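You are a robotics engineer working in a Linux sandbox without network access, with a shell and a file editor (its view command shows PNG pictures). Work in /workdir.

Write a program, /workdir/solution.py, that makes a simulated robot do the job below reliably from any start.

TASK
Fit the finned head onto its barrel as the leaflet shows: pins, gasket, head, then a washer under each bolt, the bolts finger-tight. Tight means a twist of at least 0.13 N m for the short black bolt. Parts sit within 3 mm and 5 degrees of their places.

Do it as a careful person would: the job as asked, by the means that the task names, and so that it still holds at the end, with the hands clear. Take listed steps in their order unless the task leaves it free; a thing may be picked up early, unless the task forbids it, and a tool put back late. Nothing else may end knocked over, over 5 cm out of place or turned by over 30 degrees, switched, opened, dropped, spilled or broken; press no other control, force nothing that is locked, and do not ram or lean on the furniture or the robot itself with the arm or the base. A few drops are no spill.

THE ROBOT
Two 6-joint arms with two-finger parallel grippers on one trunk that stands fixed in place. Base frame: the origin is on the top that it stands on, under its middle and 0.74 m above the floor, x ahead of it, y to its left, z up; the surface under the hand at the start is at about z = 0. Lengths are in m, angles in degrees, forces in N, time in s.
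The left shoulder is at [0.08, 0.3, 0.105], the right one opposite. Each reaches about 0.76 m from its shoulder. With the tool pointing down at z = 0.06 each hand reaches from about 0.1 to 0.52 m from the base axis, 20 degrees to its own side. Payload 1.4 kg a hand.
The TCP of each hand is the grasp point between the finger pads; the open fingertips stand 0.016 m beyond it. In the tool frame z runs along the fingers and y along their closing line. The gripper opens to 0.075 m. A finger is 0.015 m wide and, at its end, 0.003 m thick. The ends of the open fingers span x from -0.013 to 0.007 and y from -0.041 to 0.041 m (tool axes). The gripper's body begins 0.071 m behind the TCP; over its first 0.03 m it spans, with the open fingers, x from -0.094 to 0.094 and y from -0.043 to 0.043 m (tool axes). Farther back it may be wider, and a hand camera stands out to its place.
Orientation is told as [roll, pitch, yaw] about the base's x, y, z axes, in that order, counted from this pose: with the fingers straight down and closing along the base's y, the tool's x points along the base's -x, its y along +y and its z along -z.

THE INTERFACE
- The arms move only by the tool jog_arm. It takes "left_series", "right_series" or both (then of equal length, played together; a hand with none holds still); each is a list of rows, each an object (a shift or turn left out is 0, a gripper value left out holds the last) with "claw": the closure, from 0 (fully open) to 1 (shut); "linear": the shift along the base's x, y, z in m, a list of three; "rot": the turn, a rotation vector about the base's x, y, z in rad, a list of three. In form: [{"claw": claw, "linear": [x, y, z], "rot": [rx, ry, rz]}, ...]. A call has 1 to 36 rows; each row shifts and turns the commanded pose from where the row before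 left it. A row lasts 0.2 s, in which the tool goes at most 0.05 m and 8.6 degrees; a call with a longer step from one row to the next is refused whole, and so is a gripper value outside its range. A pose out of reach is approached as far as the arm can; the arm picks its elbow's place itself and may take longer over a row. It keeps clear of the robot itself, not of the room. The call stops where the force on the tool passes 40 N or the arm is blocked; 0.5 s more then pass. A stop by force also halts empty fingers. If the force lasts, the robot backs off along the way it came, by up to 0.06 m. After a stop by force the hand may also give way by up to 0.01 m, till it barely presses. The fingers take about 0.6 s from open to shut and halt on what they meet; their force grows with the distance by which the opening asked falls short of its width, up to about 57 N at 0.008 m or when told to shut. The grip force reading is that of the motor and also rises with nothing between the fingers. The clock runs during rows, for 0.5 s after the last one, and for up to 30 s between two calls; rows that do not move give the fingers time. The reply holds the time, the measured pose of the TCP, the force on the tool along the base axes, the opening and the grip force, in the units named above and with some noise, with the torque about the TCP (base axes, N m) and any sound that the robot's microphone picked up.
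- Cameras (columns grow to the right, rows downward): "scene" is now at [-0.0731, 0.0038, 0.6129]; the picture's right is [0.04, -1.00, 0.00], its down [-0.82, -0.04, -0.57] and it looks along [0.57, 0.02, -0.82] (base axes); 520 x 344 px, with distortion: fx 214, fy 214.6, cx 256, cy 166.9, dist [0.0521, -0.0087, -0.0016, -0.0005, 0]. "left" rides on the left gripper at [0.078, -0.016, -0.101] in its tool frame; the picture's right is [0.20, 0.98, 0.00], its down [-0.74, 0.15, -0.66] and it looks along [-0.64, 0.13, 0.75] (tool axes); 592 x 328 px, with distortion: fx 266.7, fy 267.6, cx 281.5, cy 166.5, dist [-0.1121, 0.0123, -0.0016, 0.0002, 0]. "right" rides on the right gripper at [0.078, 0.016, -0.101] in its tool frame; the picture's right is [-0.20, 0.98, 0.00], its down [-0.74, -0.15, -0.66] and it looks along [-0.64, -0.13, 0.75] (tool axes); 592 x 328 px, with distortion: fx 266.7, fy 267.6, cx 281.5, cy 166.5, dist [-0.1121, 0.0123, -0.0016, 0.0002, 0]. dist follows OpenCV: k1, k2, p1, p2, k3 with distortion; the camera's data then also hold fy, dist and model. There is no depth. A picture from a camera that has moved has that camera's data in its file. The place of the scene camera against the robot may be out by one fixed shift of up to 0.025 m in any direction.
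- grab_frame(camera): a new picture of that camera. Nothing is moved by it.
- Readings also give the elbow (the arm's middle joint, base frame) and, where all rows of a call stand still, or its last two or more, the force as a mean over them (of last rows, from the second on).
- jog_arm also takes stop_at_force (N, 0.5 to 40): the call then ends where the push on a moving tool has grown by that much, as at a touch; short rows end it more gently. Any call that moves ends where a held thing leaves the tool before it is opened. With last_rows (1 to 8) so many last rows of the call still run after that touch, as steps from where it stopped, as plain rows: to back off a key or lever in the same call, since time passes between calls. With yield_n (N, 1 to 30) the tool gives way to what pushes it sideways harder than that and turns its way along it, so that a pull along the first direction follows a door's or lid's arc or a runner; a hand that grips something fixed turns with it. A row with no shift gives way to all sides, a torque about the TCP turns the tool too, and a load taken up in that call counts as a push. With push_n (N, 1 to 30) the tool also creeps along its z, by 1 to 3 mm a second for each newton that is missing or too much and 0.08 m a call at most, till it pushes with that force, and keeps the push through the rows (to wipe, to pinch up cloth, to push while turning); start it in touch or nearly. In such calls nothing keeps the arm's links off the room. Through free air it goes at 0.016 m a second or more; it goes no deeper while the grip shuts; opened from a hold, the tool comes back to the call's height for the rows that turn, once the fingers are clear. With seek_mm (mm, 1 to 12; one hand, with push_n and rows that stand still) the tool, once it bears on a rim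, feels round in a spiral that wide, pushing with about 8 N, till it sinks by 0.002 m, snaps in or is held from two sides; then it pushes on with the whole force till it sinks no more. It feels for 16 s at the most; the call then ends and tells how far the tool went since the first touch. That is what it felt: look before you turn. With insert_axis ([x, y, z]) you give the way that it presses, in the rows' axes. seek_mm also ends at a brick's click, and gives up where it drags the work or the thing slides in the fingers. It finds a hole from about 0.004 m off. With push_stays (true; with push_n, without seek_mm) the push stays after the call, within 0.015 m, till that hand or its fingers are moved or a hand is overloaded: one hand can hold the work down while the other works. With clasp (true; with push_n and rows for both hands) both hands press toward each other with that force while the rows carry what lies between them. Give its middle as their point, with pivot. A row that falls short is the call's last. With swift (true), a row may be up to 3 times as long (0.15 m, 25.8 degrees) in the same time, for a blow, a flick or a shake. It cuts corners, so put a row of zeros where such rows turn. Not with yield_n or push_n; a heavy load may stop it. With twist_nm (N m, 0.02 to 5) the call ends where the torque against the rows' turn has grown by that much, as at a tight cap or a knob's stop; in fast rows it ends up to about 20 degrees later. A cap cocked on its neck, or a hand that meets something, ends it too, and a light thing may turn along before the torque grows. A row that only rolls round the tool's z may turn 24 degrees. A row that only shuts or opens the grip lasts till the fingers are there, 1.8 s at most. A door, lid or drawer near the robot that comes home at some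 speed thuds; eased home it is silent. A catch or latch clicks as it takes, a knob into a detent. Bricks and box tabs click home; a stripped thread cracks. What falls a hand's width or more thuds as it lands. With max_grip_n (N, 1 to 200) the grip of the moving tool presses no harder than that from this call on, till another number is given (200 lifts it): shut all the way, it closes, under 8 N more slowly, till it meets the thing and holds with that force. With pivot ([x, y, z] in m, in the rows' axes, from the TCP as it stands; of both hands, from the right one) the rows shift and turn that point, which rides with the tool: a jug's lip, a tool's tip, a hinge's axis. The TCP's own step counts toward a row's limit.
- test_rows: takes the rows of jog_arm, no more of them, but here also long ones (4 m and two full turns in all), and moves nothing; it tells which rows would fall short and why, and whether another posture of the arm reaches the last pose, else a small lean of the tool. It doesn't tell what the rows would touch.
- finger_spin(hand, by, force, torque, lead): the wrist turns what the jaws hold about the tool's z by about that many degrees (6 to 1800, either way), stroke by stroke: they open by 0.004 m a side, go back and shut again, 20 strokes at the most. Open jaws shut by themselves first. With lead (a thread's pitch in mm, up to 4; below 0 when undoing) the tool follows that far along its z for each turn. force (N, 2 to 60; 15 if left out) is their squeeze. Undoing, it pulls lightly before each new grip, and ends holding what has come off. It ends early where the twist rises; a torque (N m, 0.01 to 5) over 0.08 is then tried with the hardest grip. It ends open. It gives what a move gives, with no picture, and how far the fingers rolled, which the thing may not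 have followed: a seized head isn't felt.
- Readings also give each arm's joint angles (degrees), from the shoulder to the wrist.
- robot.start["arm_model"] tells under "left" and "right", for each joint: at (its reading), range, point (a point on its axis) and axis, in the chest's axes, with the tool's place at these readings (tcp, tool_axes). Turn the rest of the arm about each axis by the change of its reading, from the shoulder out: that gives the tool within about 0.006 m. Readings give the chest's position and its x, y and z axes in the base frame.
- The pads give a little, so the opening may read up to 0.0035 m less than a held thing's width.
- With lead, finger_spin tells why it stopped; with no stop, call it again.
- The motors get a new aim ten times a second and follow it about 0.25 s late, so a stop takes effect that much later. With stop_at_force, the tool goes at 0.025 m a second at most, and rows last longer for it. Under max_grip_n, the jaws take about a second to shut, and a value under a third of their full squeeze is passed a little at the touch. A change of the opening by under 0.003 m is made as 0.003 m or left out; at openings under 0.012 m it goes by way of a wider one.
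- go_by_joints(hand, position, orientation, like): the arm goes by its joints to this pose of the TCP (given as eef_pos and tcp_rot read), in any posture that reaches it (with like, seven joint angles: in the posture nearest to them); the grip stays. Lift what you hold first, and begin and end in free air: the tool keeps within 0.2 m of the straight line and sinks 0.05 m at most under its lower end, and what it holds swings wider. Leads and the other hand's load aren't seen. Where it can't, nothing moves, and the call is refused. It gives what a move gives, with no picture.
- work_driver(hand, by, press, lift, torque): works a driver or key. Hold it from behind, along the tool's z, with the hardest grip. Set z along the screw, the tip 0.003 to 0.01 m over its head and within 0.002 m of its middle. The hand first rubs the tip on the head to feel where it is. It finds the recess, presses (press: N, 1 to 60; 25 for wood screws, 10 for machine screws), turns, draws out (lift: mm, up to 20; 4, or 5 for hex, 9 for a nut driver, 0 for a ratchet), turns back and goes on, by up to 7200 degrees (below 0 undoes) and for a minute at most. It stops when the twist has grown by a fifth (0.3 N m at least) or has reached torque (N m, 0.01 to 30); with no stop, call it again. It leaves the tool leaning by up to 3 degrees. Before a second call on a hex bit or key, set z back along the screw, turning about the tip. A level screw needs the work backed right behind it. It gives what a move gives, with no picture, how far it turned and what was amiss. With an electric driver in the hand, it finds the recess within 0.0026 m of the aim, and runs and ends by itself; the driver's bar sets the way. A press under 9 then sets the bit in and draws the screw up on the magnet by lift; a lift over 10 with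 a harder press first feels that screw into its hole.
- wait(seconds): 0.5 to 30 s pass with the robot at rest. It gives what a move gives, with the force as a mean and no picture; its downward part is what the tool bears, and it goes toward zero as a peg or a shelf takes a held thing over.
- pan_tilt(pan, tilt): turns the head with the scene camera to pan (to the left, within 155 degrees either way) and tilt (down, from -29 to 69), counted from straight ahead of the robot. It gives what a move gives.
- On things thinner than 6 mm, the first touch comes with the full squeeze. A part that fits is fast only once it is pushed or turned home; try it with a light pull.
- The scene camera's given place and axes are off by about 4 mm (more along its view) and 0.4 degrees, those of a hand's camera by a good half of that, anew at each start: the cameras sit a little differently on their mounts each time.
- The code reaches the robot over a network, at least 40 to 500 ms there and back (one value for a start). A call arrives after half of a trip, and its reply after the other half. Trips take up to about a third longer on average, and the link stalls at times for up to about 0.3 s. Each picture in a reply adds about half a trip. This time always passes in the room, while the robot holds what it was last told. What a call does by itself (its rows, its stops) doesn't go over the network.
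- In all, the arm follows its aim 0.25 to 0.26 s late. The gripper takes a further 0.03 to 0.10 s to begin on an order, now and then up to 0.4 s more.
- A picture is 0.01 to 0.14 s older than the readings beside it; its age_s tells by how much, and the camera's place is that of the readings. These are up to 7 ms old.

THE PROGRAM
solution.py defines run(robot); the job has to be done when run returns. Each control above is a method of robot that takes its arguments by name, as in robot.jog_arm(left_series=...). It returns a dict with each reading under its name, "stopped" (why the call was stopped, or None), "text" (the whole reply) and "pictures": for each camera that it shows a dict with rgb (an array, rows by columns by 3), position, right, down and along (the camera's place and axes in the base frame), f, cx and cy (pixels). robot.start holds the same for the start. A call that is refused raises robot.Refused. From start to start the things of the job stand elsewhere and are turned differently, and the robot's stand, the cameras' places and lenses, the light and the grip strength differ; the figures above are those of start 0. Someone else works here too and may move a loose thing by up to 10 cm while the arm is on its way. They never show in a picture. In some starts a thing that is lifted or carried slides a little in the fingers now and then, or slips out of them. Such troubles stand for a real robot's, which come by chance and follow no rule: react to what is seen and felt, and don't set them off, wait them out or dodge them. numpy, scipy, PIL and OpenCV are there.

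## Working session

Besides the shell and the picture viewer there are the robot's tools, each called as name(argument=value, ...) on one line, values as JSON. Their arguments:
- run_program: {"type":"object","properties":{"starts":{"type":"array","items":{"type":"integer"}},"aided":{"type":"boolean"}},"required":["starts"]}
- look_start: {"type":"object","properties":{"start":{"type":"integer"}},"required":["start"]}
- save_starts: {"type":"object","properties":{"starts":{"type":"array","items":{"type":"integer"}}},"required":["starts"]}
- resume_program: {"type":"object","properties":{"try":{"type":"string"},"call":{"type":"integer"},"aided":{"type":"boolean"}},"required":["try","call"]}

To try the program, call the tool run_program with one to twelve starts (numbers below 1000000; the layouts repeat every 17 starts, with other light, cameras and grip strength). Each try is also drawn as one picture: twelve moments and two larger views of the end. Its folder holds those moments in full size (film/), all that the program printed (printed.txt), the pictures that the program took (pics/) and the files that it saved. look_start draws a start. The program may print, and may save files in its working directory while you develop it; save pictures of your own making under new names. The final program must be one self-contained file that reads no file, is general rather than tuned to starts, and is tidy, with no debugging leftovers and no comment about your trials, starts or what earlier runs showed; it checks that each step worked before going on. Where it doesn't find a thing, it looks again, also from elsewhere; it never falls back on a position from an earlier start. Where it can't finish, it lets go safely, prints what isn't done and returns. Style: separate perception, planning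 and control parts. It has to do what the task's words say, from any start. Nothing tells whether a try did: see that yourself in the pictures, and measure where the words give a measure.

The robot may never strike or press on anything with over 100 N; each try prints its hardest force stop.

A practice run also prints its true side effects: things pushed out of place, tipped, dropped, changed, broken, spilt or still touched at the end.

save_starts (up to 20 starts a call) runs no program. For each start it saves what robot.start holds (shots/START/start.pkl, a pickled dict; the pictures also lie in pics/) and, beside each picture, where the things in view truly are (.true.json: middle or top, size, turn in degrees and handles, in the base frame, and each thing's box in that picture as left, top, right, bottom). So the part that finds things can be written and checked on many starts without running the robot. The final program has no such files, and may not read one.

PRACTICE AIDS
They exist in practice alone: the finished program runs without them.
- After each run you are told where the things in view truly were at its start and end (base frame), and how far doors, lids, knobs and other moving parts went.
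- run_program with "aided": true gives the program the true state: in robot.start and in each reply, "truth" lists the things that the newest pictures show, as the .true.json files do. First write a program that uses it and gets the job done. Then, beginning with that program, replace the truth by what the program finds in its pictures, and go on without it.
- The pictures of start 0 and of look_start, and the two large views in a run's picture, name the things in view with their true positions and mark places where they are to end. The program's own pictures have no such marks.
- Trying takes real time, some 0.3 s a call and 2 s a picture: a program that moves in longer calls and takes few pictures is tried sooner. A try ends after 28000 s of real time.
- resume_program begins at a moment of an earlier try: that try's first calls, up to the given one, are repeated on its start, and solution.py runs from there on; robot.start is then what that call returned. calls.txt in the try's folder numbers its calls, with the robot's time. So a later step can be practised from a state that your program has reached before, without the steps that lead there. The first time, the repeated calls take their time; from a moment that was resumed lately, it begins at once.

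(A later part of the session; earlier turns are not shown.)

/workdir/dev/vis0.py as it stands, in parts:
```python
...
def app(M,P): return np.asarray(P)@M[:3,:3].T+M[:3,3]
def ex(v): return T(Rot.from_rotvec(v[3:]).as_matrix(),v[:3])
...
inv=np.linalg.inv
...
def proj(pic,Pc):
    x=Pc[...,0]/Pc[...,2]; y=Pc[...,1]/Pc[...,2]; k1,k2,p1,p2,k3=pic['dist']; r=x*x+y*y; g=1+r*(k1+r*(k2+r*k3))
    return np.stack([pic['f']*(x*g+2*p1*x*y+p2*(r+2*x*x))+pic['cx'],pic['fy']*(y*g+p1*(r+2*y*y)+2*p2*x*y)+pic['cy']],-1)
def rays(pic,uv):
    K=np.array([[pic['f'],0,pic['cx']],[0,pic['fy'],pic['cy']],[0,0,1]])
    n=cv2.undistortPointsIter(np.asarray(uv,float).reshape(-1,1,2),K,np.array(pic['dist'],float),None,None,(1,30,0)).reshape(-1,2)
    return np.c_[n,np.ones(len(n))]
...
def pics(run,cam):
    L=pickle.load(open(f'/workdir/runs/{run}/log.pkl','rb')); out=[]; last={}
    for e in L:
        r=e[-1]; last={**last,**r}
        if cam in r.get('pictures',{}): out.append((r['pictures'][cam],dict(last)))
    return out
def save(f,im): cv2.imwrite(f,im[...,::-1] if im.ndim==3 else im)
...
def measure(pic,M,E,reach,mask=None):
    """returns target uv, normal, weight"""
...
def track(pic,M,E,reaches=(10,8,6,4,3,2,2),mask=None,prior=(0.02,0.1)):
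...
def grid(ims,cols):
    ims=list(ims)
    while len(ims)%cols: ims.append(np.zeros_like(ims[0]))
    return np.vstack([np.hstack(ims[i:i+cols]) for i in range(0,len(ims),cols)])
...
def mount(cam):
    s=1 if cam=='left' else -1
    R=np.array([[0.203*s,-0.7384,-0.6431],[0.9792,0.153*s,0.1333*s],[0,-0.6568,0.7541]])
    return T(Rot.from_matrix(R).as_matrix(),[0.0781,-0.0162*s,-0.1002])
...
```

View /workdir/v/a.png

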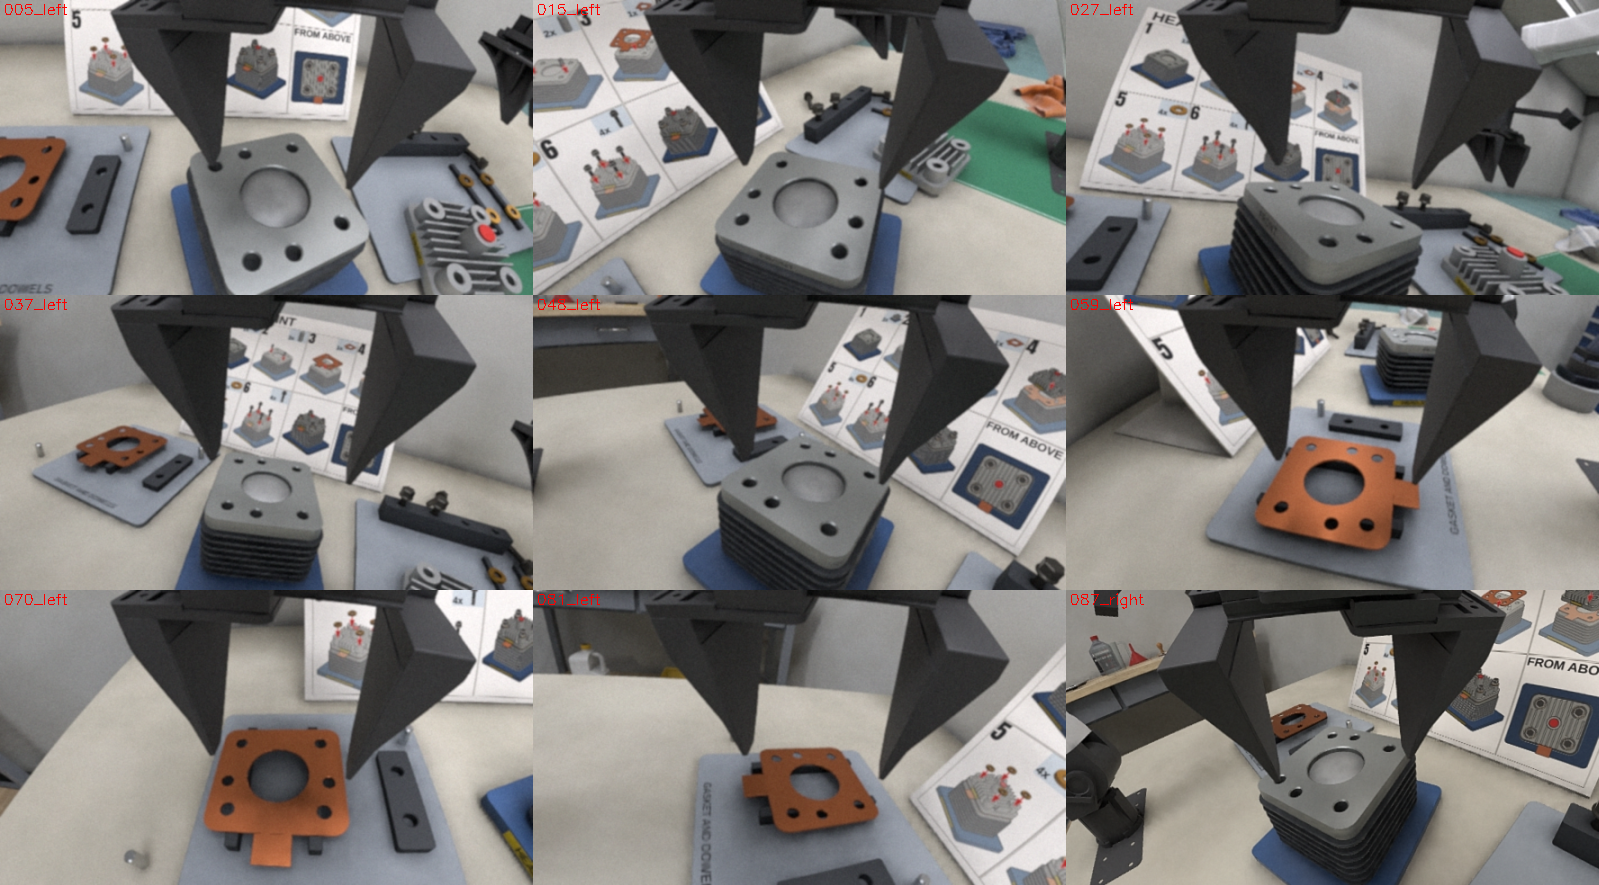

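```bash
cd /workdir; cat > dev/lay.py <<'E'
import json,glob,numpy as np,sys
def layout(s):
    d=json.load(open(f'/workdir/shots/{s}/pics/000_scene.true.json'))
    return d if isinstance(d,list) else d['things']
if __name__=='__main__':
  for s in map(int,sys.argv[1:]):
    d=layout(s)
    def f(n): return [o for o in d if n in o['name']]
    fm=lambda o:'(%d,%d,%d|%s%s)'%(*(np.array(o['centre'])*1000),o.get('yaw'),'' if o.get('tilt')==0 else ' t%s'%o.get('tilt'))
    print(s,'B',*map(fm,f('barrel')),'H',*map(fm,f('cylinder head')),'G',*map(fm,f('gasket')[:1]),'P',*map(fm,f('pin')),'L',*map(fm,f('leaflet')))
    print('    BB',*map(fm,f('bolt board')),'b',*map(fm,f('black bolt')))
E
python3 dev/lay.py 9 10 11 12 13 14 15 16; python3 -c "
import sys; sys.path.insert(0,'dev')
from lay import *
for s in range(17):
    for o in layout(s):
        if 'yaw' not in o or set(o)-{'name','centre','size','yaw','tilt','foot_top_z','box'}: print(s,o)
"; cat runs/008_start10/printed.txt | tail -5; cat runs/008_start10/calls.txt | head -5
```

```text
9 B (289,75,45|112.0) H (248,-136,36|-90.0) G (260,382,23|-89.0) P (347,345,20|155.0) (204,-623,18|None tNone) L (511,12,133|-87.0)
    BB (268,-191,19|-90.0) b (343,-116,37|-90.0) (340,-340,8|-117.0 t83) (343,-216,37|-90.0) (322,-297,16|-141.0 t83)
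10 B (308,69,45|-90.0) H (231,-118,36|-66.0) G (317,382,23|-80.0) P (254,-623,18|None tNone) L (542,-2,133|-89.0)
    BB (316,-187,19|-88.0) b (387,-320,13|-144.0 t97) (390,-159,37|-88.0) (330,-141,16|160.0 t83) (280,-347,8|-68.0 t83)
11 B (293,21,45|158.0) H (232,-185,36|-114.0) G (309,279,23|-89.0) P (381,377,12|-3.0) (254,-673,18|None tNone) L (551,-54,133|-93.0)
    BB (318,-241,19|-90.0) b (393,-166,37|-90.0) (314,-401,8|-4.0 t83) (337,-205,16|7.0 t83) (395,-349,16|-169.0 t83)
12 B (358,36,45|-83.0) H (301,-145,36|-100.0) G (367,292,23|-88.0) P (272,261,20|72.0) (449,263,20|-91.0) L (597,1,133|-91.0)
    BB (368,-241,19|-90.0) b (410,-200,16|-56.0 t83) (447,-458,8|153.0 t83) (323,-243,16|154.0 t83) (350,-385,12|-97.0 t95)
13 B (318,15,45|3.0) H (274,-164,36|-133.0) G (365,309,23|-82.0) P (298,217,20|74.0) (445,209,20|65.0) L (617,36,133|-90.0)
    BB (368,-241,19|-90.0) b (422,-131,16|-86.0 t83) (391,-217,16|145.0 t83) (466,-132,14|7.0 t102) (423,-330,16|43.0 t83)
14 B (406,87,45|-91.0) H (350,-154,36|164.0) G (348,370,23|-78.0) P (337,283,20|-155.0) (307,246,20|-25.0) L (624,81,133|-90.0)
    BB (368,-191,19|-90.0) b (443,-116,37|-90.0) (452,-79,16|144.0 t83) (443,-216,37|-90.0) (457,-326,13|-47.0 t98)
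15 B (333,-34,45|-74.0) H (231,-237,36|-54.0) G (305,237,23|-87.0) P L (568,-66,133|-92.0)
    BB (318,-291,19|-90.0) b (393,-216,37|-90.0) (347,-213,16|-99.0 t83) (341,-294,16|-176.0 t83) (328,-249,16|104.0 t83)
16 B (325,96,45|88.0) H (293,-94,36|-38.0) G (369,339,23|-90.0) P (373,444,12|-118.0) (304,-623,18|None tNone) L (613,57,133|-92.0)
    BB (369,-186,19|-93.0) b (447,-115,37|-93.0) (345,-344,8|-104.0 t83) (442,-215,37|-93.0) (427,-307,16|-34.0 t82)
9 {'name': 'white wiping cloth', 'centre': [0.204, -0.623, 0.018], 'corners': [[0.153, -0.537, 0.01], [0.174, -0.715, 0.016], [0.267, -0.704, 0.007], [0.24, -0.493, 0.001]], 'top_z': 0.055, 'own_corners': [[0.245, -0.707, 0.001], [0.168, -0.67, 0.001], [0.157, -0.623, 0.001], [0.24, -0.493, 0.001]], 'lies_open': 0.3, 'box': [505, 262, 531, 291]}
10 {'name': 'white wiping cloth', 'centre': [0.254, -0.623, 0.018], 'corners': [[0.203, -0.537, 0.01], [0.224, -0.715, 0.016], [0.317, -0.704, 0.007], [0.29, -0.493, 0.001]], 'top_z': 0.055, 'own_corners': [[0.295, -0.707, 0.001], [0.218, -0.67, 0.001], [0.207, -0.623, 0.001], [0.29, -0.493, 0.001]], 'lies_open': 0.3, 'box': [453, 183, 532, 225]}
11 {'name': 'white wiping cloth', 'centre': [0.254, -0.673, 0.018], 'corners': [[0.203, -0.587, 0.01], [0.224, -0.765, 0.016], [0.317, -0.754, 0.007], [0.29, -0.543, 0.001]], 'top_z': 0.055, 'own_corners': [[0.295, -0.757, 0.001], [0.218, -0.72, 0.001], [0.207, -0.673, 0.001], [0.29, -0.543, 0.001]], 'lies_open': 0.3, 'box': [411, 144, 498, 181]}
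16 {'name': 'white wiping cloth', 'centre': [0.304, -0.623, 0.018], 'corners': [[0.253, -0.537, 0.01], [0.274, -0.715, 0.016], [0.367, -0.704, 0.007], [0.34, -0.493, 0.001]], 'top_z': 0.055, 'own_corners': [[0.345, -0.707, 0.001], [0.268, -0.67, 0.001], [0.257, -0.623, 0.001], [0.34, -0.493, 0.001]], 'lies_open': 0.3, 'box': [460, 206, 532, 250]}
1 1.2 s go_by_joints
2 2.4 s go_by_joints
3 5.1 s jog_arm
4 7.8 s jog_arm
5 10.5 s jog_arm
```

```bash
cd /workdir; cat dev/g9.py; echo ------; cat dev/e5.py; echo -----; head -c 2500 runs/008_start10/out.txt
```

```text
exec(open('vis0.py').read())
exec(open('base0.py').read())
np.set_printoptions(precision=2,suppress=True,linewidth=200)
D=pickle.load(open('D2.pkl','rb'))
def chain(h,q,e):
    sg=SG[h]; q=np.radians(q); Z=np.zeros(3); I=np.eye(3)
    M=T(I,[0.06,0.3*sg,0.0])@ex(e[0])@T(rz(-sg*q[0]),[0,0,0.105])@T(I,[0.02,0,0])@ex(e[1])@T(ry(q[1]),Z)@T(I,[0,0,0.264])@ex(e[2])@T(ry(q[2]),Z)@T(I,[-0.06,0,0.245])@ex(e[3])@T(ry(q[3]-np.pi),Z)@T(I,[0,0,-0.0743])@ex(e[4])@T(rx(sg*(q[4]-np.pi/2)),Z)@ex(e[5])@T(rz(sg*q[5]),Z)@T(R0,[-0.044,0,-0.1658])
    return M
def grav(cam,q):
    def cg(q):
        p,R=fk(cam,q); return (p+R@[-0.04,0,-0.12])[2]
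    return np.array([(cg(q+1e-3*e)-cg(q))/np.radians(1e-3) for e in np.eye(6)])
lab=[f'off{i}' for i in range(1,7)]+[f'mnt_{a}' for a in 'xyzXYZ']+[f'g{i}' for i in range(1,7)]+[f'b{i}' for i in range(1,7)]+[f'{t}{i}' for t in ('s','c','s2','c2') for i in range(1,7)]+[f'L{i}{a}' for i in range(6) for a in 'xyzXYZ']+[f'gs{i}' for i in range(1,7)]
u=np.array([1e-3]*3+[np.pi/180]*3); NP=len(lab)
sets=[]
for run in ('005_start0','005_start7','005_start11'):
  for cam in ('left','right'):
    ds=[d for d in D if d['run']==run and d['cam']==cam and d['sc']>0.64]; prev=None
    for d in ds:
        Tr=campose(d['pic'])@inv(mount(cam)); d['q']=ik(cam,Tr[:3,3],Tr[:3,:3]); d['g']=grav(cam,d['q'])
        d['s']=np.sign(d['q']-prev) if prev is not None else np.zeros(6); prev=d['q']
        C=inv(d['H'])*0.3**2*3+np.diag([2e-4**2]*3+[1e-3**2]*3); d['L']=np.linalg.cholesky(inv(C)).T
    names=sorted(set(d['name'] for d in ds))
    def errs(x):
        out=[]
        for d in ds:
            a=np.radians(d['q']); f=x[24:48].reshape(4,6)
            q=d['q']+x[:6]-x[12:18]*d['g']*5+x[18:24]*d['s']+f[0]*np.sin(a)+f[1]*np.cos(a)+f[2]*np.sin(2*a)+f[3]*np.cos(2*a)-x[84:90]*np.tanh(d['g']/0.01)
            C=chain(cam,q,x[48:84].reshape(6,6)*u)@mount(cam)@ex(x[6:12]*u); k=NP+4*names.index(d['name'])
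            O=d['O']@T(rz(x[k+3]*0.005),x[k:k+3]*0.0004); out.append(lg(inv(d['M'])@inv(C)@O))
        return np.array(out)
    F=lambda x:np.concatenate([d['L']@e for d,e in zip(ds,errs(x))]); x=np.zeros(NP+8)
    sig=np.r_[[3]*6,[2]*3,[.3]*3,[.5]*6,[.1]*6,[.3]*24,[3,3,3,.3,.3,.3]*6,[.1]*6,[1]*8]
    for it in range(2):
        r=F(x); J=np.stack([(F(x+1e-4*e)-r)/1e-4 for e in np.eye(len(x))],1); y=J@x-r
        x=np.linalg.solve(J.T@J+np.diag(sig**-2),J.T@y)
    sets.append((J,y,ds))
v=sig**2; W=[np.ones(len(y)) for J,y,ds in sets]; s2=1
for it in range(300):
    num=0*v; den=0*v; X=[]; rs=0; dof=0
    for k,(J,y,ds) in enumerate(sets):
        S=inv((J.T*W[k])@J/s2+np.diag(1/v)); m=S@((J.T*W[k])@y)/s2; X.append(m); num+=m*m; g=1-np.diag(S)/v; den+=g
        r=y-J@m; W[k]=1/(1+(r*r/s2)/9); rs+=(W[k]*r*r).sum(); dof+=len(y)-g.sum()
    v=np.maximum(num/np.maximum(den,1e-9),1e-8); v[NP:]=1; s2=rs/dof*1.2
print('s',s2**.5); X=np.array(X)
for i in range(NP):
    if v[i]**.5>0.04: print(lab[i],round(v[i]**.5,2),X[:,i])
for (J,y,ds),m in zip(sets,X):
    e=np.array([inv(d['L'])@r for d,r in zip(ds,(y-J@m).reshape(-1,6))]); print(e.std(0)/u)
------
import sys
def run(robot):
    sys.stdout=open('out.txt','w'); np.set_printoptions(precision=2,suppress=True,linewidth=200)
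    h=H(robot); A=('left','right'); rng=np.random.default_rng(0)
    cmd={}
    def sync(a,q):
        p,R=fk(a,q); h.call('go_by_joints',hand=a,position=list(p),orientation=list(R2rpy(R)),like=list(np.insert(q,2,0))); cmd[a]=q
    def play(seqs):
        k={}
        for a in A:
            P=[fk(a,q) for q in [cmd[a]]+list(seqs[a])]; k[a+'_series']=[row(x,y) for x,y in zip(P,P[1:])]; cmd[a]=seqs[a][-1]
        r=h.call('jog_arm',**k); return {a:qfit(r,a) for a in A}
    q0={'right':ik('right',[0.36,-0.15,0.14],rpy2R([0,-20,15])),'left':ik('left',[0.33,0.15,0.15],rpy2R([0,-20,-15]))}
    for a in A: sync(a,q0[a])
    def rep(tag,q,t): print(tag,*[x for a in A for x in (q[a]-t[a],(fk(a,q[a])[0]-fk(a,t[a])[0])*1000,'|')])
    dl=np.array([1,-1,1,-1,1,1.]); d0=np.array([0.35,1.0,0.9,0.6,0.7,0.5])
    for amp,n in ((2.0,2),(1.2,1)):
        d={a:d0.copy() for a in A}
        for i in range(7):
            t={a:q0[a]+rng.normal(0,0.15,6) for a in A}
            q=play({a:[t[a]+dl*(amp+d0)]*3+[t[a]+dl*(amp+d0)*(1-(k+1)/n)-dl*d[a]*(k+1)/n for k in range(n)]+[t[a]-dl*d[a]]*4+[t[a]] for a in A}); rep('ilc',q,t)
            for a in A: d[a]+=(q[a]-t[a])*dl*(1 if i==0 else 0.6)
        print(d)
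    for a1,a2,n,hold in ((3,1,16,1),(4,1,30,1),(2.2,0.8,14,2)):
        for i in range(4):
            t={a:q0[a]+rng.normal(0,0.6,6) for a in A}
            q=play({a:[t[a]+dl*d0*s*(-1)**k for k,s in enumerate(np.linspace(a1,a2,n)) for _ in range(hold)]+[t[a]] for a in A}); rep(f'dither{n}',q,t)
    for hold in (1,2):
      for s in (1.2,1.5,1.8,2.1,2.4,2.7,3.0,3.5):
        for sg in (1,-1):
            t=q; q=play({a:[t[a]+dl*d0*s*sg]*hold+[t[a]]*2 for a in A}); print('pulse',hold,s*sg,*[(q[a]-t[a])*dl for a in A])
    t=q; r=h.call('wait',seconds=5); rep('drift',{a:qfit(r,a) for a in A},t)
    h.save()
-----
ilc [-0.09 -0.04  0.83 -0.45 -0.24  0.21] [-1.33  0.31 -3.69] | [-0.12  0.11  0.33 -0.22 -0.13 -0.07] [-0.13 -0.48 -2.16] |
ilc [-0.02 -0.14 -0.02  0.02  0.07 -0.07] [0.09 0.4  0.82] | [ 0.22 -0.26  0.29 -0.1   0.08  0.05] [-1.29  0.59  0.  ] |
ilc [-0.    0.43 -0.57  0.3  -0.24 -0.08] [ 0.78 -1.16  0.52] | [ 0.13  0.03 -0.19  0.15  0.17  0.03] [0.   0.35 0.75] |
ilc [ 0.19  0.18 -0.14 -0.11  0.07  0.16] [ 0.56 -1.41 -0.14] | [-0.03 -0.2   0.34 -0.06 -0.07  0.08] [-1.12 -0.46 -0.6 ] |
ilc [ 0.03 -0.23  0.33 -0.24  0.07  0.22] [-0.4   0.12 -0.34] | [-0.   -0.07  0.03  0.02  0.16 -0.08] [ 0.   -0.58  0.24] |
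ilc [ 0.16  0.13 -0.31  0.3   0.19 -0.02] [-0.14 -0.28  0.72] | [-0.05  0.08  0.1  -0.16 -0.2  -0.01] [ 0.14  0.38 -0.85] |
ilc [ 0.14  0.01 -0.4   0.46  0.01 -0.06] [-0.7  -0.38  1.68] | [ 0.09  0.18 -0.41  0.13  0.13  0.17] [0.96 0.82 1.04] |
{'left': array([0.56, 0.82, 1.06, 0.61, 0.56, 0.8 ]), 'right': array([0.45, 1.04, 1.33, 0.83, 0.72, 0.57])}
ilc [ 0.05  0.03  0.45 -0.15 -0.17  0.32] [-1.35 -0.38 -2.33] | [-0.21  0.07  0.27 -0.29 -0.06 -0.03] [ 0.61 -0.91 -1.6 ] |
ilc [ 0.02  0.21 -0.13 -0.06  0.03 -0.16] [ 0.81 -0.37 -0.33] | [ 0.15 -0.12  0.15 -0.07  0.08  0.25] [-0.68  0.57 -0.03] |
ilc [-0.03 -0.27  0.04 -0.03  0.01  0.  ] [-0.11  0.29  1.17] | [ 0.06 -0.34  0.57 -0.33  0.    0.1 ] [-1.16 -0.12 -0.86] |
ilc [ 0.15 -0.41  0.77 -0.46  0.11  0.07] [-1.43  0.18 -1.55] | [ 0.15 -0.02 -0.02  0.13 -0.03 -0.03] [-0.86  0.63  0.1 ] |
ilc [-0.07  0.14  0.04 -0.05 -0.21 -0.23] [ 0.1  -0.12 -0.89] | [-0.02  0.06 -0.35  0.23  0.12  0.01] [ 0.62 -0.19  1.33] |
ilc [-0.32  0.21 -0.04 -0.08 -0.16 -0.22] [ 1.24  0.91 -0.82] | [ 0.03 -0.25  0.22  0.01 -0.03  0.2 ] [-1.1  -0.09  0.26] |
ilc [-0.14  0.02 -0.13 -0.07 -0.07 -0.2 ] [1.01 0.26 0.64] | [-0.04  0.13 -0.13  0.   -0.23 -0.32] [ 0.4   0.42 -0.09] |
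{'left': array([0.16, 1.02, 1.67, 1.2 , 0.35, 0.39]), 'right': array([0.34, 1.25, 1.44, 0.91, 0.59, 0.61])}
dither16 [-0.15 -0.09  0.34 -0.26  0.02 -0.36] [ 0.24  1.21 -1.11] | [-0.19 -0.39  0.58 -0.22  0.25 -0.07] [-0.57 -2.39 -0.64] |
dither16 [-0.04 -0.16  0.81 -0.24 -0.02 -0.26] [-1.8   1.41 -3.15] | [ 0.01 -0.43  0.38  0.05  0.08  0.19] [-1.73 -0.9   0.43] |
dither16 [ 0.   -0.36  0.85 -0.43  0.06  0.21] [-1.49  0.85 -2.23] | [ 0.07 -0.13  0.41  0.06  0.02 -0.11] [-1.89 -0.65 -1.41] |
dither16 [-0.02 -0.2   0.73  0.05 -0.   -0.3 ] [-2.65  1.91 -2.8 ] | [-0.11 -0.39  0.69 -0.36 -0.29  0.12] [-1.44 -0.42 -1.09] |
dither30 [ 0.02 -0.07  0.41 -0.25 -0.13  0.1
```

```bash
cd /workdir; cat dev/g8.py | head -70; echo -----; cat dev/g7.py | head -60; echo ----; cat dev/e2.py
```

```text
exec(open('vis0.py').read())
exec(open('base0.py').read())
np.set_printoptions(precision=2,suppress=True,linewidth=200)
D=pickle.load(open('D2.pkl','rb'))
def grav(cam,q):
    # lever arms (m) of the hand's weight about each joint
    def cg(q):
        p,R=fk(cam,q); return (p+R@[-0.04,0,-0.12])[2]
    return np.array([(cg(q+1e-3*e)-cg(q))/np.radians(1e-3) for e in np.eye(6)])
for run in ('005_start0','005_start7','005_start11'):
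  for cam in ('left','right'):
    ds=[d for d in D if d['run']==run and d['cam']==cam and d['sc']>0.64]
    prev=None
    for d in ds:
        Tr=campose(d['pic'])@inv(mount(cam)); d['q']=ik(cam,Tr[:3,3],Tr[:3,:3]); d['g']=grav(cam,d['q'])
        d['s']=np.sign(d['q']-prev) if prev is not None else np.zeros(6); prev=d['q']
        C=inv(d['H'])*0.3**2*3+np.diag([1e-4**2]*3+[3e-4**2]*3); d['L']=np.linalg.cholesky(inv(C)).T
    names=sorted(set(d['name'] for d in ds))
    for mode in ('off','off+g','off+g+b','off+g+scale','off+g+base'):
        def errs(x):
            out=[]
            for d in ds:
                q=d['q']+x[:6]-x[12:18]*d['g']+x[18:24]*d['s']+x[24:30]*np.radians(d['q']-[0,0,90,70,90,0])
                p,R=fk(cam,q); B=T(np.eye(3),[0.06,0.3*SG[cam],0]); C=B@ex(x[30:36])@inv(B)@T(R,p)@mount(cam)@ex(x[6:12]); k=36+4*names.index(d['name'])
                O=d['O']@T(rz(x[k+3]),x[k:k+3]); out.append(lg(inv(d['M'])@inv(C)@O))
            return np.array(out)
        sig=np.r_[[3]*6,[0.002]*3,[0.005]*3,[5 if '+g' in mode else 1e-6]*6,[0.5 if mode.endswith('+b') else 1e-6]*6,[2 if 'scale' in mode else 1e-6]*6,np.array([0.005]*3+[0.02]*3)*(1 if 'base' in mode else 1e-6),[0.0005,0.0005,0.0005,0.006]*len(names)]
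        F=lambda y:np.concatenate([d['L']@e for d,e in zip(ds,errs(y*sig))]); y=np.zeros(len(sig))
        for it in range(3):
            r=F(y); J=np.stack([(F(y+1e-4*e)-r)/1e-4 if s>2e-6 else 0*r for e,s in zip(np.eye(len(y)),sig)],1); dy=0*y; w=np.ones(len(r))
            for k in range(10):
                dy=-np.linalg.solve((J.T*w)@J+np.eye(len(y)),(J.T*w)@r+y); w=1/np.sqrt(1+((r+J@dy)/2)**2)
            y=y+dy
        class o: cost=(4*(np.sqrt(1+(F(y)/2)**2)-1)).sum()+y@y/2
        x=y*sig; e=errs(x)
        print(run[4:],cam,mode.ljust(13),'cost %4.0f'%o.cost,'mm',e[:,:3].std(0)*1000,'deg',np.degrees(e[:,3:].std(0)),'off',x[:6],'g',x[13:17],('b %s'%x[18:24]) if mode.endswith('+b') else ('sc %s'%x[24:30]) if 'scale' in mode else 'base %s %s'%(x[30:33]*1000,np.degrees(x[33:36])) if 'base' in mode else 'mount %s %s'%(x[6:9]*1000,np.degrees(x[9:12])))
-----
exec(open('vis0.py').read())
exec(open('base0.py').read())
np.set_printoptions(precision=2,suppress=True,linewidth=200)
D=pickle.load(open('D2.pkl','rb'))
for run,cam in (('005_start7','left'),('005_start7','right'),('005_start11','right')):
        print(run,cam)
        for d in D:
            if d['run']!=run or d['cam']!=cam or d['sc']<0.64: continue
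            Ct=d['O']@inv(d['M']); Tt=Ct@inv(mount(cam)); Tr=campose(d['pic'])@inv(mount(cam))
            qt=ik(cam,Tt[:3,3],Tt[:3,:3]); qr=ik(cam,Tr[:3,3],Tr[:3,:3])
            print(d['name'][-6:],qr.round(),(Tt[:3,3]-Tr[:3,3])*1000,np.degrees(Rot.from_matrix(Tt[:3,:3]@Tr[:3,:3].T).as_rotvec()),qt-qr)
----
def run(robot):
    h=H(robot); a='right'
    show(h.go(a,[0.33,-0.25,0.11],[0,-10,0]),a,'go')
    for i in range(2): show(h.call('wait',seconds=0.5),a,'wait')
    for i in range(2): show(h.rel(a,[0,0,0]),a,'zero')
    for ax in range(3):
        for s in [1]*6+[-1]*6:
            d=np.zeros(3); d[ax]=0.001*s
            show(h.rel(a,d,still=2),a,f'ax{ax} {s:+d}')
    for ax in range(3):
        for s in [1]*5+[-1]*5:
            d=np.zeros(3); d[ax]=np.radians(1)*s
            show(h.rel(a,[0,0,0],d,still=2),a,f'rot{ax} {s:+d}')
    for d in ([0.02,0,0],[-0.02,0,0],[0,0.02,0],[0,-0.02,0],[0,0,0.02],[0,0,-0.02]):
        show(h.rel(a,d,still=2),a,str(d))
    h.save()
```

```bash
cd /workdir/dev; time python3 g9.py
```

```text
s 1.7094331893216554
off2 0.44 [ 0.45  0.03  0.38  0.53 -0.23 -0.12]
off3 1.14 [0.68 0.56 0.77 1.11 0.57 1.97]
off4 0.06 [-0.  0. -0.  0.  0.  0.]
off5 0.92 [ 0.22 -1.06  0.02  0.7  -0.34  0.24]
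off6 2.14 [ 0.42 -0.98 -1.73 -3.93  1.54  2.16]
mnt_x 1.21 [ 0.14 -0.14 -0.45 -1.52  1.16 -2.15]
mnt_y 0.98 [-0.43  0.1   1.54  0.23  1.05  0.33]
mnt_z 3.15 [ 1.49 -1.34  0.85  3.36  4.93 -4.2 ]
mnt_X 0.07 [-0.01 -0.04 -0.08  0.04 -0.02 -0.05]
mnt_Z 0.17 [-0.23 -0.08 -0.18 -0.06  0.04  0.09]
g2 0.17 [0.18 0.1  0.16 0.09 0.18 0.07]
g4 0.26 [0.06 0.03 0.23 0.18 0.21 0.01]
b1 0.13 [-0.13 -0.12 -0.16 -0.1  -0.12 -0.14]
b4 0.04 [-0.01 -0.03 -0.04 -0.06 -0.   -0.04]
b5 0.05 [-0.02 -0.02 -0.06 -0.04 -0.02  0.01]
b6 0.07 [-0.04 -0.05 -0.06 -0.08  0.02 -0.08]
s25 0.27 [-0.38 -0.05 -0.3   0.    0.07 -0.08]
L0x 13.51 [-7.53  8.87  4.49 18.03 12.51 21.25]
L0y 2.55 [-0.15 -3.55 -1.02  1.53  4.12 -1.64]
L0z 0.84 [ 0.03 -0.38 -0.06 -0.25 -0.19 -0.16]
L0X 0.07 [ 0.06 -0.01  0.04 -0.03  0.   -0.  ]
L0Y 1.1 [-1.2  -0.74 -1.33 -1.44 -0.79 -0.86]
L1y 0.11 [ 0.03 -0.01  0.02 -0.    0.01  0.02]
L1z 2.48 [ 0.28 -3.28 -0.51 -2.14 -1.61 -1.34]
L1Y 0.07 [ 0.01  0.    0.01  0.01 -0.01 -0.  ]
L1Z 0.41 [-0.21 -0.72 -0.09  0.52  0.01 -0.18]
L2y 0.11 [ 0.03 -0.01  0.02 -0.    0.01  0.02]
L2X 0.16 [-0.07 -0.02  0.04  0.16  0.05  0.28]
L2Y 0.22 [0.02 0.02 0.03 0.04 0.02 0.07]
L3y 0.1 [ 0.02 -0.    0.01 -0.    0.    0.01]
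L3Y 1.7 [-3.    0.28 -0.56  0.12  1.76  1.17]
L4y 0.09 [ 0.02 -0.    0.01 -0.    0.    0.01]
L4X 0.1 [ 0.    0.01  0.   -0.01 -0.   -0.  ]
L4Y 2.02 [-0.1   1.34  0.35  3.5   0.4   2.59]
L5X 1.23 [ 0.38  1.9   0.06 -1.2  -0.54 -0.42]
L5Z 0.3 [ 0.01  0.02 -0.03  0.08  0.03 -0.04]
gs4 0.2 [0.06 0.17 0.14 0.19 0.21 0.29]
gs5 0.25 [0.28 0.21 0.28 0.12 0.07 0.26]
[0.39 0.31 0.35 0.27 0.19 0.12]
[0.63 0.52 0.53 0.22 0.32 0.14]
[0.51 0.38 0.38 0.44 0.23 0.12]
[0.75 0.44 0.45 0.15 0.23 0.21]
[0.5  0.62 0.43 0.23 0.21 0.11]
[0.56 0.32 0.48 0.16 0.34 0.12]
real	0m7.721s
user	0m8.425s
sys	0m0.642s
```

```bash
cd /workdir/dev; cat > f1.py <<'E'
exec(open('vis0.py').read())
ims=[]
for run in ('005_start0','005_start7','005_start11'):
    for cam in ('left','right'):
        P=pics(run,cam); A=np.array([p['rgb'] for p,r in P]); 
        m=np.percentile(A,70,axis=0).astype(np.uint8); ims.append(m)
        print(run,cam,len(P),set(r[cam+'_gripper_width'] for p,r in P))
pickle.dump(ims,open('fing.pkl','wb'))
g=lambda m:(255*(m/255.)**0.55).astype(np.uint8)
save('../v/a.png',grid([cv2.resize(g(m)[120:,40:540][::-1,::-1],None,fx=1.8,fy=1.8,interpolation=cv2.INTER_CUBIC) for m in ims],2))
E
python3 f1.py
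```

```text
005_start0 left 23 {0.075}
005_start0 right 21 {0.075}
005_start7 left 23 {0.0751}
005_start7 right 21 {0.0751}
005_start11 left 23 {0.075}
005_start11 right 21 {0.075}
```

View /workdir/v/a.png

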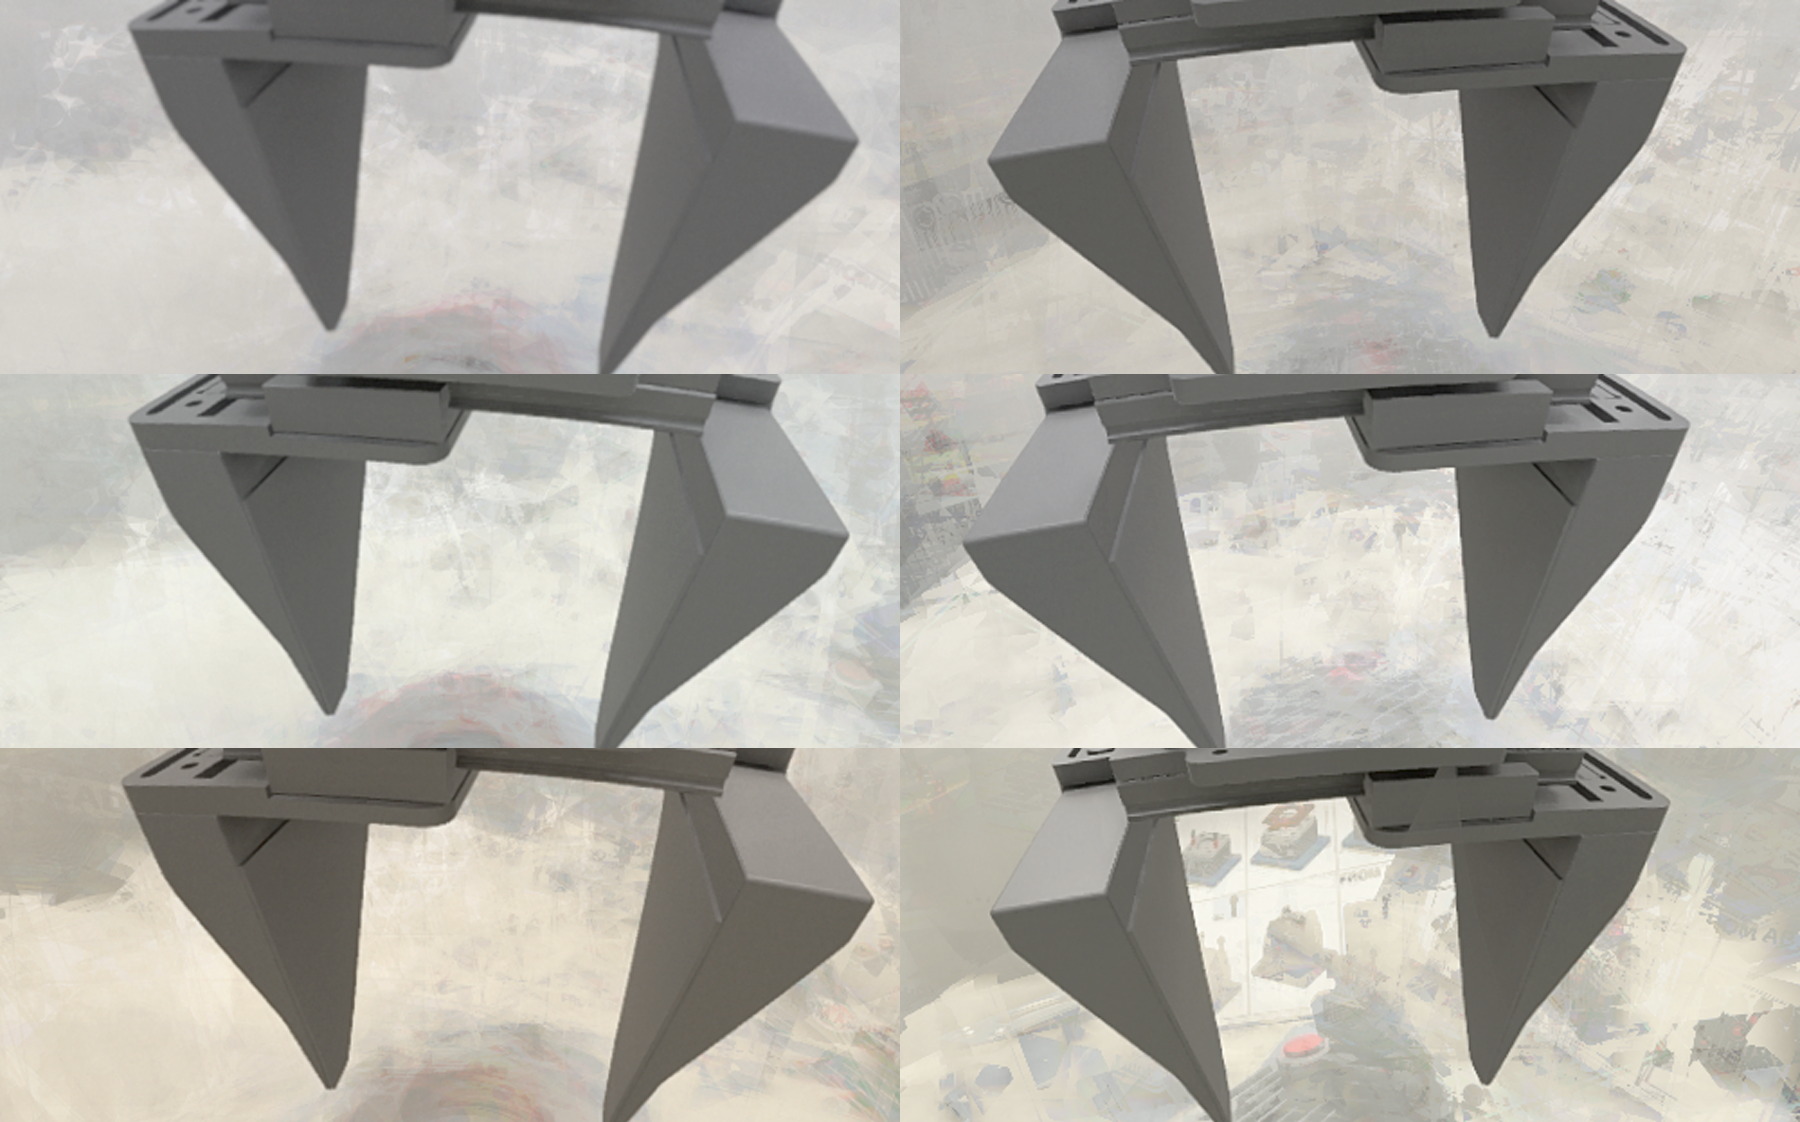

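```bash
cd /workdir/dev; cat > f2.py <<'E'
exec(open('vis0.py').read())
np.set_printoptions(precision=2,suppress=True,linewidth=200)
pic=pics('005_start0','left')[0][0]; Mt=mount('left')
def bp(X,Y,ax,val):
    d=Mt[:3,:3]@rays(pic,[[539.5-(X+.5)/1.8,327.5-(Y+.5)/1.8]])[0]; p=Mt[:3,3]; return (p+d*(val-p[ax])/d[ax])*1000
for n,L in (('near outer',[(612,374),(655,323),(835,182),(857,143),(778,22),(737,120)]),('far outer',[(327,328),(292,268),(175,125),(130,22),(222,60)])):
    for c in L: print(n,bp(*c,0,0.007))
for n,L,y in (('near in',[(600,370),(603,335),(658,32)],-0.0375),('far in',[(335,328),(346,305),(366,65)],0.0375)):
    for c in L: print(n,bp(*c,1,y))
ims=pickle.load(open('fing.pkl','rb'))
g=lambda m:(255*(m/255.)**0.55).astype(np.uint8)
save('../v/a.png',grid([cv2.resize(g(ims[k])[::-1,::-1][a:a+100,b:b+100],None,fx=7,fy=7,interpolation=cv2.INTER_CUBIC) for k,a,b in ((2,110,185),(2,130,350))],2))
E
python3 f2.py; ls ../runs/003_start0/pics ../runs/004_start0/pics | grep png | xargs
```

```text
near outer [  7.   -40.96   7.49]
near outer [  7.   -45.23 -15.61]
near outer [  7.   -62.87 -57.66]
near outer [  7.   -62.56 -65.01]
near outer [  7.   -43.63 -80.1 ]
near outer [  7.   -43.46 -65.39]
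far outer [ 7.   38.37  9.15]
far outer [  7.    42.33 -14.73]
far outer [  7.    57.87 -53.28]
far outer [  7.    58.02 -73.94]
far outer [  7.    41.31 -67.23]
near in [  7.38 -37.5    5.99]
near in [ -1.99 -37.5    3.35]
near in [-44.65 -37.5  -59.35]
far in [ 4.61 37.5  12.07]
far in [-4.36 37.5  12.24]
far in [-46.14  37.5  -43.26]
000_left.png 000_right.png 000_scene.png 002_left.png 004_left.png 006_left.png 009_left.png 011_left.png 013_left.png 015_left.png 018_left.png 020_left.png 022_left.png 024_left.png 027_left.png 029_left.png 032_left.png 034_left.png 036_left.png 039_left.png 042_right.png 045_right.png 047_right.png 049_right.png 052_right.png 054_right.png 056_right.png 059_right.png 000_left.png 000_right.png 000_scene.png
```

View /workdir/v/a.png

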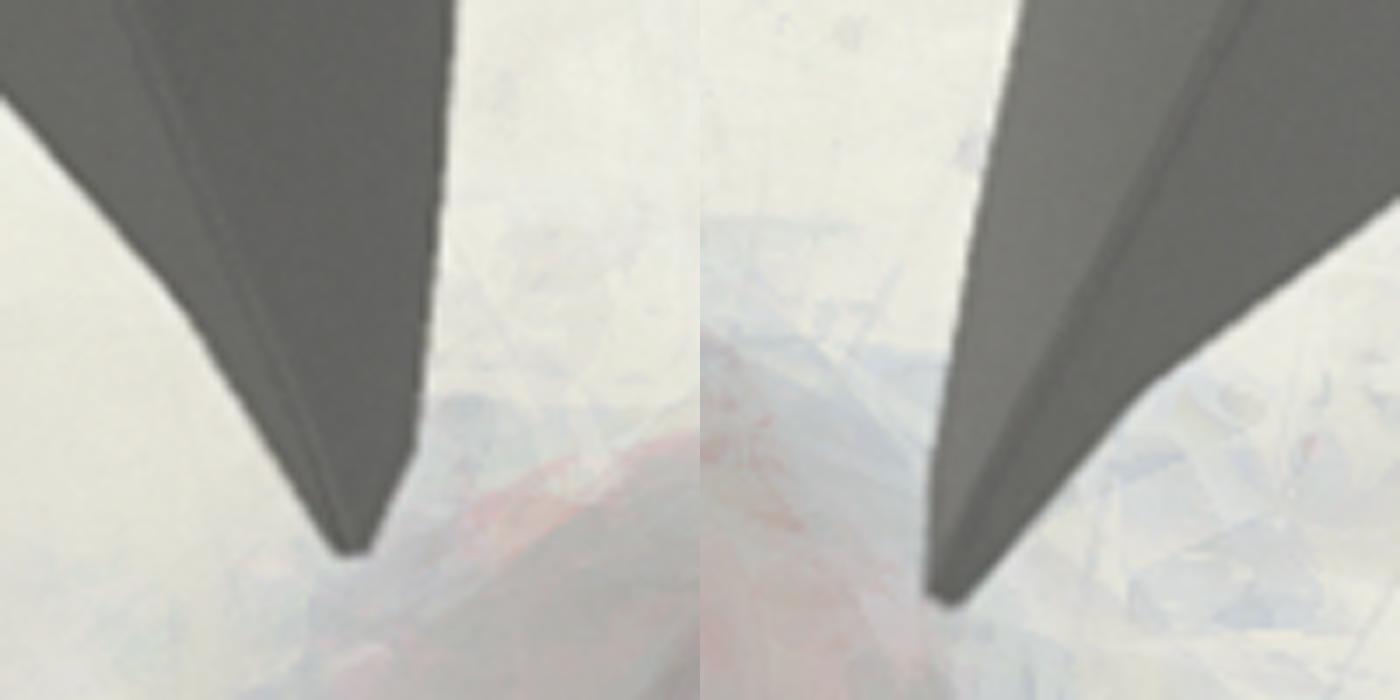

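```bash
cd /workdir/dev; cat > f3.py <<'E'
exec(open('vis0.py').read())
np.set_printoptions(precision=2,suppress=True,linewidth=200)
data=[]
for s in range(17):
    st=pickle.load(open(f'../shots/{s}/start.pkl','rb'))
    for cam in ('left','right'): data.append((cam,dict(st['pictures'][cam]),st[cam+'_gripper_width'],f'{s}'))
ims=pickle.load(open('fing.pkl','rb'))
for k,m in enumerate(ims):
    cam=('left','right')[k%2]; p=dict(data[0][1]); p['rgb']=m; data.append((cam,p,0.075,'c%d'%(0,7,11)[k//2]))
V0=np.array([[-44,0,-42],[-2,0,14],[7,0,15],[7,2.7,15],[7,6.5,-11],[7,24,-54],[7,24,-62]])/1000
NS=[16,4,2,10,16,3]
def model(V,w):
    out=[]
    for s in (1,-1):
        P=(V+[0,w/2,0])*[1,s,1]
        for a,b,n in zip(P,P[1:],NS):
            t=(np.arange(n)+1)/(n+1); out.append(np.c_[a+np.outer(t,b-a),np.tile((b-a)/np.linalg.norm(b-a),(n,1)),np.full(n,POL*s)])
    return np.vstack(out)
for POL in (1,-1):
    print(POL,[round(track(p,inv(mount(c)),model(V0,w),(12,10,8,6,4,3,2),prior=(0.004,0.006))[1],2) for c,p,w,n in data[:8]])
POL=int(__import__('sys').argv[1])
V=V0.copy(); X=np.zeros((len(data),6)); sg=np.array([.002,.002,.003,.003,.003,.003])
for it,reach in enumerate((14,12,10,8,6,4,3,3,2,2,2,2)):
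    n=len(data); Hs=np.zeros((21+6*n,)*2); g=np.zeros(21+6*n); rr=[]
    for k,(c,p,w,nm) in enumerate(data):
        M=lambda x:inv(mount(c)@ex(x)); tg,nn,ww=measure(p,M(X[k]),model(V,w),reach)
        f=lambda v,x:((proj(p,app(M(x),model(v,w)[:,:3]))-tg)*nn).sum(1); r=f(V,X[k]); ww=ww/(1+(r/(0.25*reach))**2)/0.3**2/4
        J=np.stack([(f(V+1e-6*e.reshape(7,3),X[k])-r)/1e-6 for e in np.eye(21)]+[(f(V,X[k]+1e-6*e)-r)/1e-6 for e in np.eye(6)],1)
        i=np.r_[:21,21+6*k:27+6*k]; Hs[np.ix_(i,i)]+=(J.T*ww)@J; g[i]+=(J.T*ww)@r; rr.append(np.median(np.abs(r)))
    W=1/np.r_[[0.003 if it>3 else 1e-5]*21,np.tile(sg,n)]**2; d=-np.linalg.solve(Hs+np.diag(W),g+W*np.r_[(V-V0).ravel(),X.ravel()]); V+=d[:21].reshape(7,3); X+=d[21:].reshape(n,6)
print(V*1000); u=np.array([1e3]*3+[57.3]*3)
for (c,p,w,nm),x,r in zip(data,X,rr): print(nm,c,x*u,round(r,2))
print('mean',X.mean(0)*u,X.std(0)*u)
E
python3 f3.py 1
```

```text
1 [np.float64(0.72), np.float64(0.63), np.float64(0.68), np.float64(0.59), np.float64(0.66), np.float64(0.7), np.float64(0.75), np.float64(0.7)]
-1 [np.float64(0.03), np.float64(0.13), np.float64(0.05), np.float64(0.1), np.float64(0.03), np.float64(0.14), np.float64(0.08), np.float64(0.05)]
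[[-47.82   1.06 -38.5 ]
 [ -3.97  -1.51  10.29]
 [  6.94  -0.79  12.69]
 [  8.24   1.4   12.06]
 [  8.24   6.15 -14.64]
 [  8.14  20.91 -49.71]
 [  3.6   26.28 -52.7 ]]
0 left [ 0.89 -1.9   3.13  0.1   0.   -0.14] 0.17
0 right [-0.95  0.36 -1.59 -0.03  0.03  0.08] 0.1
1 left [-0.55 -0.59 -1.59 -0.08  0.04 -0.02] 0.11
1 right [ 1.76  1.94 -2.72  0.05  0.08  0.06] 0.12
2 left [ 0.27  0.25 -0.76 -0.09  0.09  0.06] 0.1
2 right [ 0.08 -1.95  0.45  0.08  0.21  0.26] 0.12
3 left [ 1.24  0.26 -0.65  0.1   0.06 -0.08] 0.1
3 right [-2.08  0.21 -1.59  0.05  0.04 -0.08] 0.19
4 left [ 0.54  0.13  5.86  0.02  0.05 -0.06] 0.1
4 right [ 1.56  0.55 -1.26  0.07  0.06  0.21] 0.12
5 left [ 3.46 -1.51  1.61  0.04  0.17  0.3 ] 0.12
5 right [-3.04  1.03 -3.51  0.18 -0.01  0.12] 0.24
6 left [0.15 0.61 2.17 0.03 0.08 0.15] 0.11
6 right [ 2.84  0.11  1.91 -0.06  0.06 -0.03] 0.14
7 left [ 0.21  1.02  1.04 -0.07 -0.   -0.09] 0.13
7 right [-2.64  2.36  1.33 -0.02  0.02  0.11] 0.09
8 left [ 0.26  1.37 -1.76 -0.19  0.12  0.06] 0.11
8 right [ 0.26 -0.95 -1.42  0.01  0.07  0.08] 0.12
9 left [ 0.7  -3.49  1.36  0.07  0.06  0.02] 0.11
9 right [ 0.15 -1.14  0.61 -0.13  0.01  0.01] 0.13
10 left [ 1.42  0.61 -3.03 -0.06  0.05  0.13] 0.1
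10 right [-1.05  0.52  3.19 -0.01  0.06 -0.06] 0.14
11 left [ 1.43  0.79  4.69 -0.01  0.04 -0.04] 0.1
11 right [-2.62  0.42 -4.34 -0.02  0.01  0.08] 0.1
12 left [-0.41 -0.71  2.1  -0.16  0.1   0.29] 0.12
12 right [ 1.54 -1.16 -3.5  -0.1   0.03 -0.07] 0.12
13 left [-0.6   1.54 -1.26 -0.03  0.07  0.07] 0.1
13 right [ 2.07 -0.17 -1.1   0.21  0.07 -0.04] 0.13
14 left [-1.82  0.64  2.97  0.03  0.05  0.17] 0.15
14 right [ 0.67  0.59 -2.82  0.02  0.05  0.09] 0.09
15 left [-1.05 -0.76 -6.17 -0.02  0.1   0.1 ] 0.1
15 right [ 0.33 -1.55  3.94  0.05  0.01 -0.01] 0.1
16 left [ 2.86 -0.47 -3.23 -0.01  0.05  0.05] 0.12
16 right [-1.33  0.91  0.08  0.1   0.03  0.04] 0.14
c0 left [ 0.94 -1.9   3.08  0.08 -0.02 -0.12] 0.17
c0 right [-0.96  0.27 -1.53 -0.07  0.03  0.06] 0.1
c7 left [ 0.25  0.95  1.33 -0.07 -0.01 -0.09] 0.08
c7 right [-2.66  2.3   1.54 -0.02  0.03  0.11] 0.1
c11 left [ 1.4   0.77  4.72 -0.01  0.05 -0.05] 0.08
c11 right [-2.6   0.32 -4.23 -0.04 -0.01  0.06] 0.09
mean [ 0.07  0.06 -0.02 -0.    0.05  0.04] [1.6  1.22 2.79 0.08 0.05 0.11]
```

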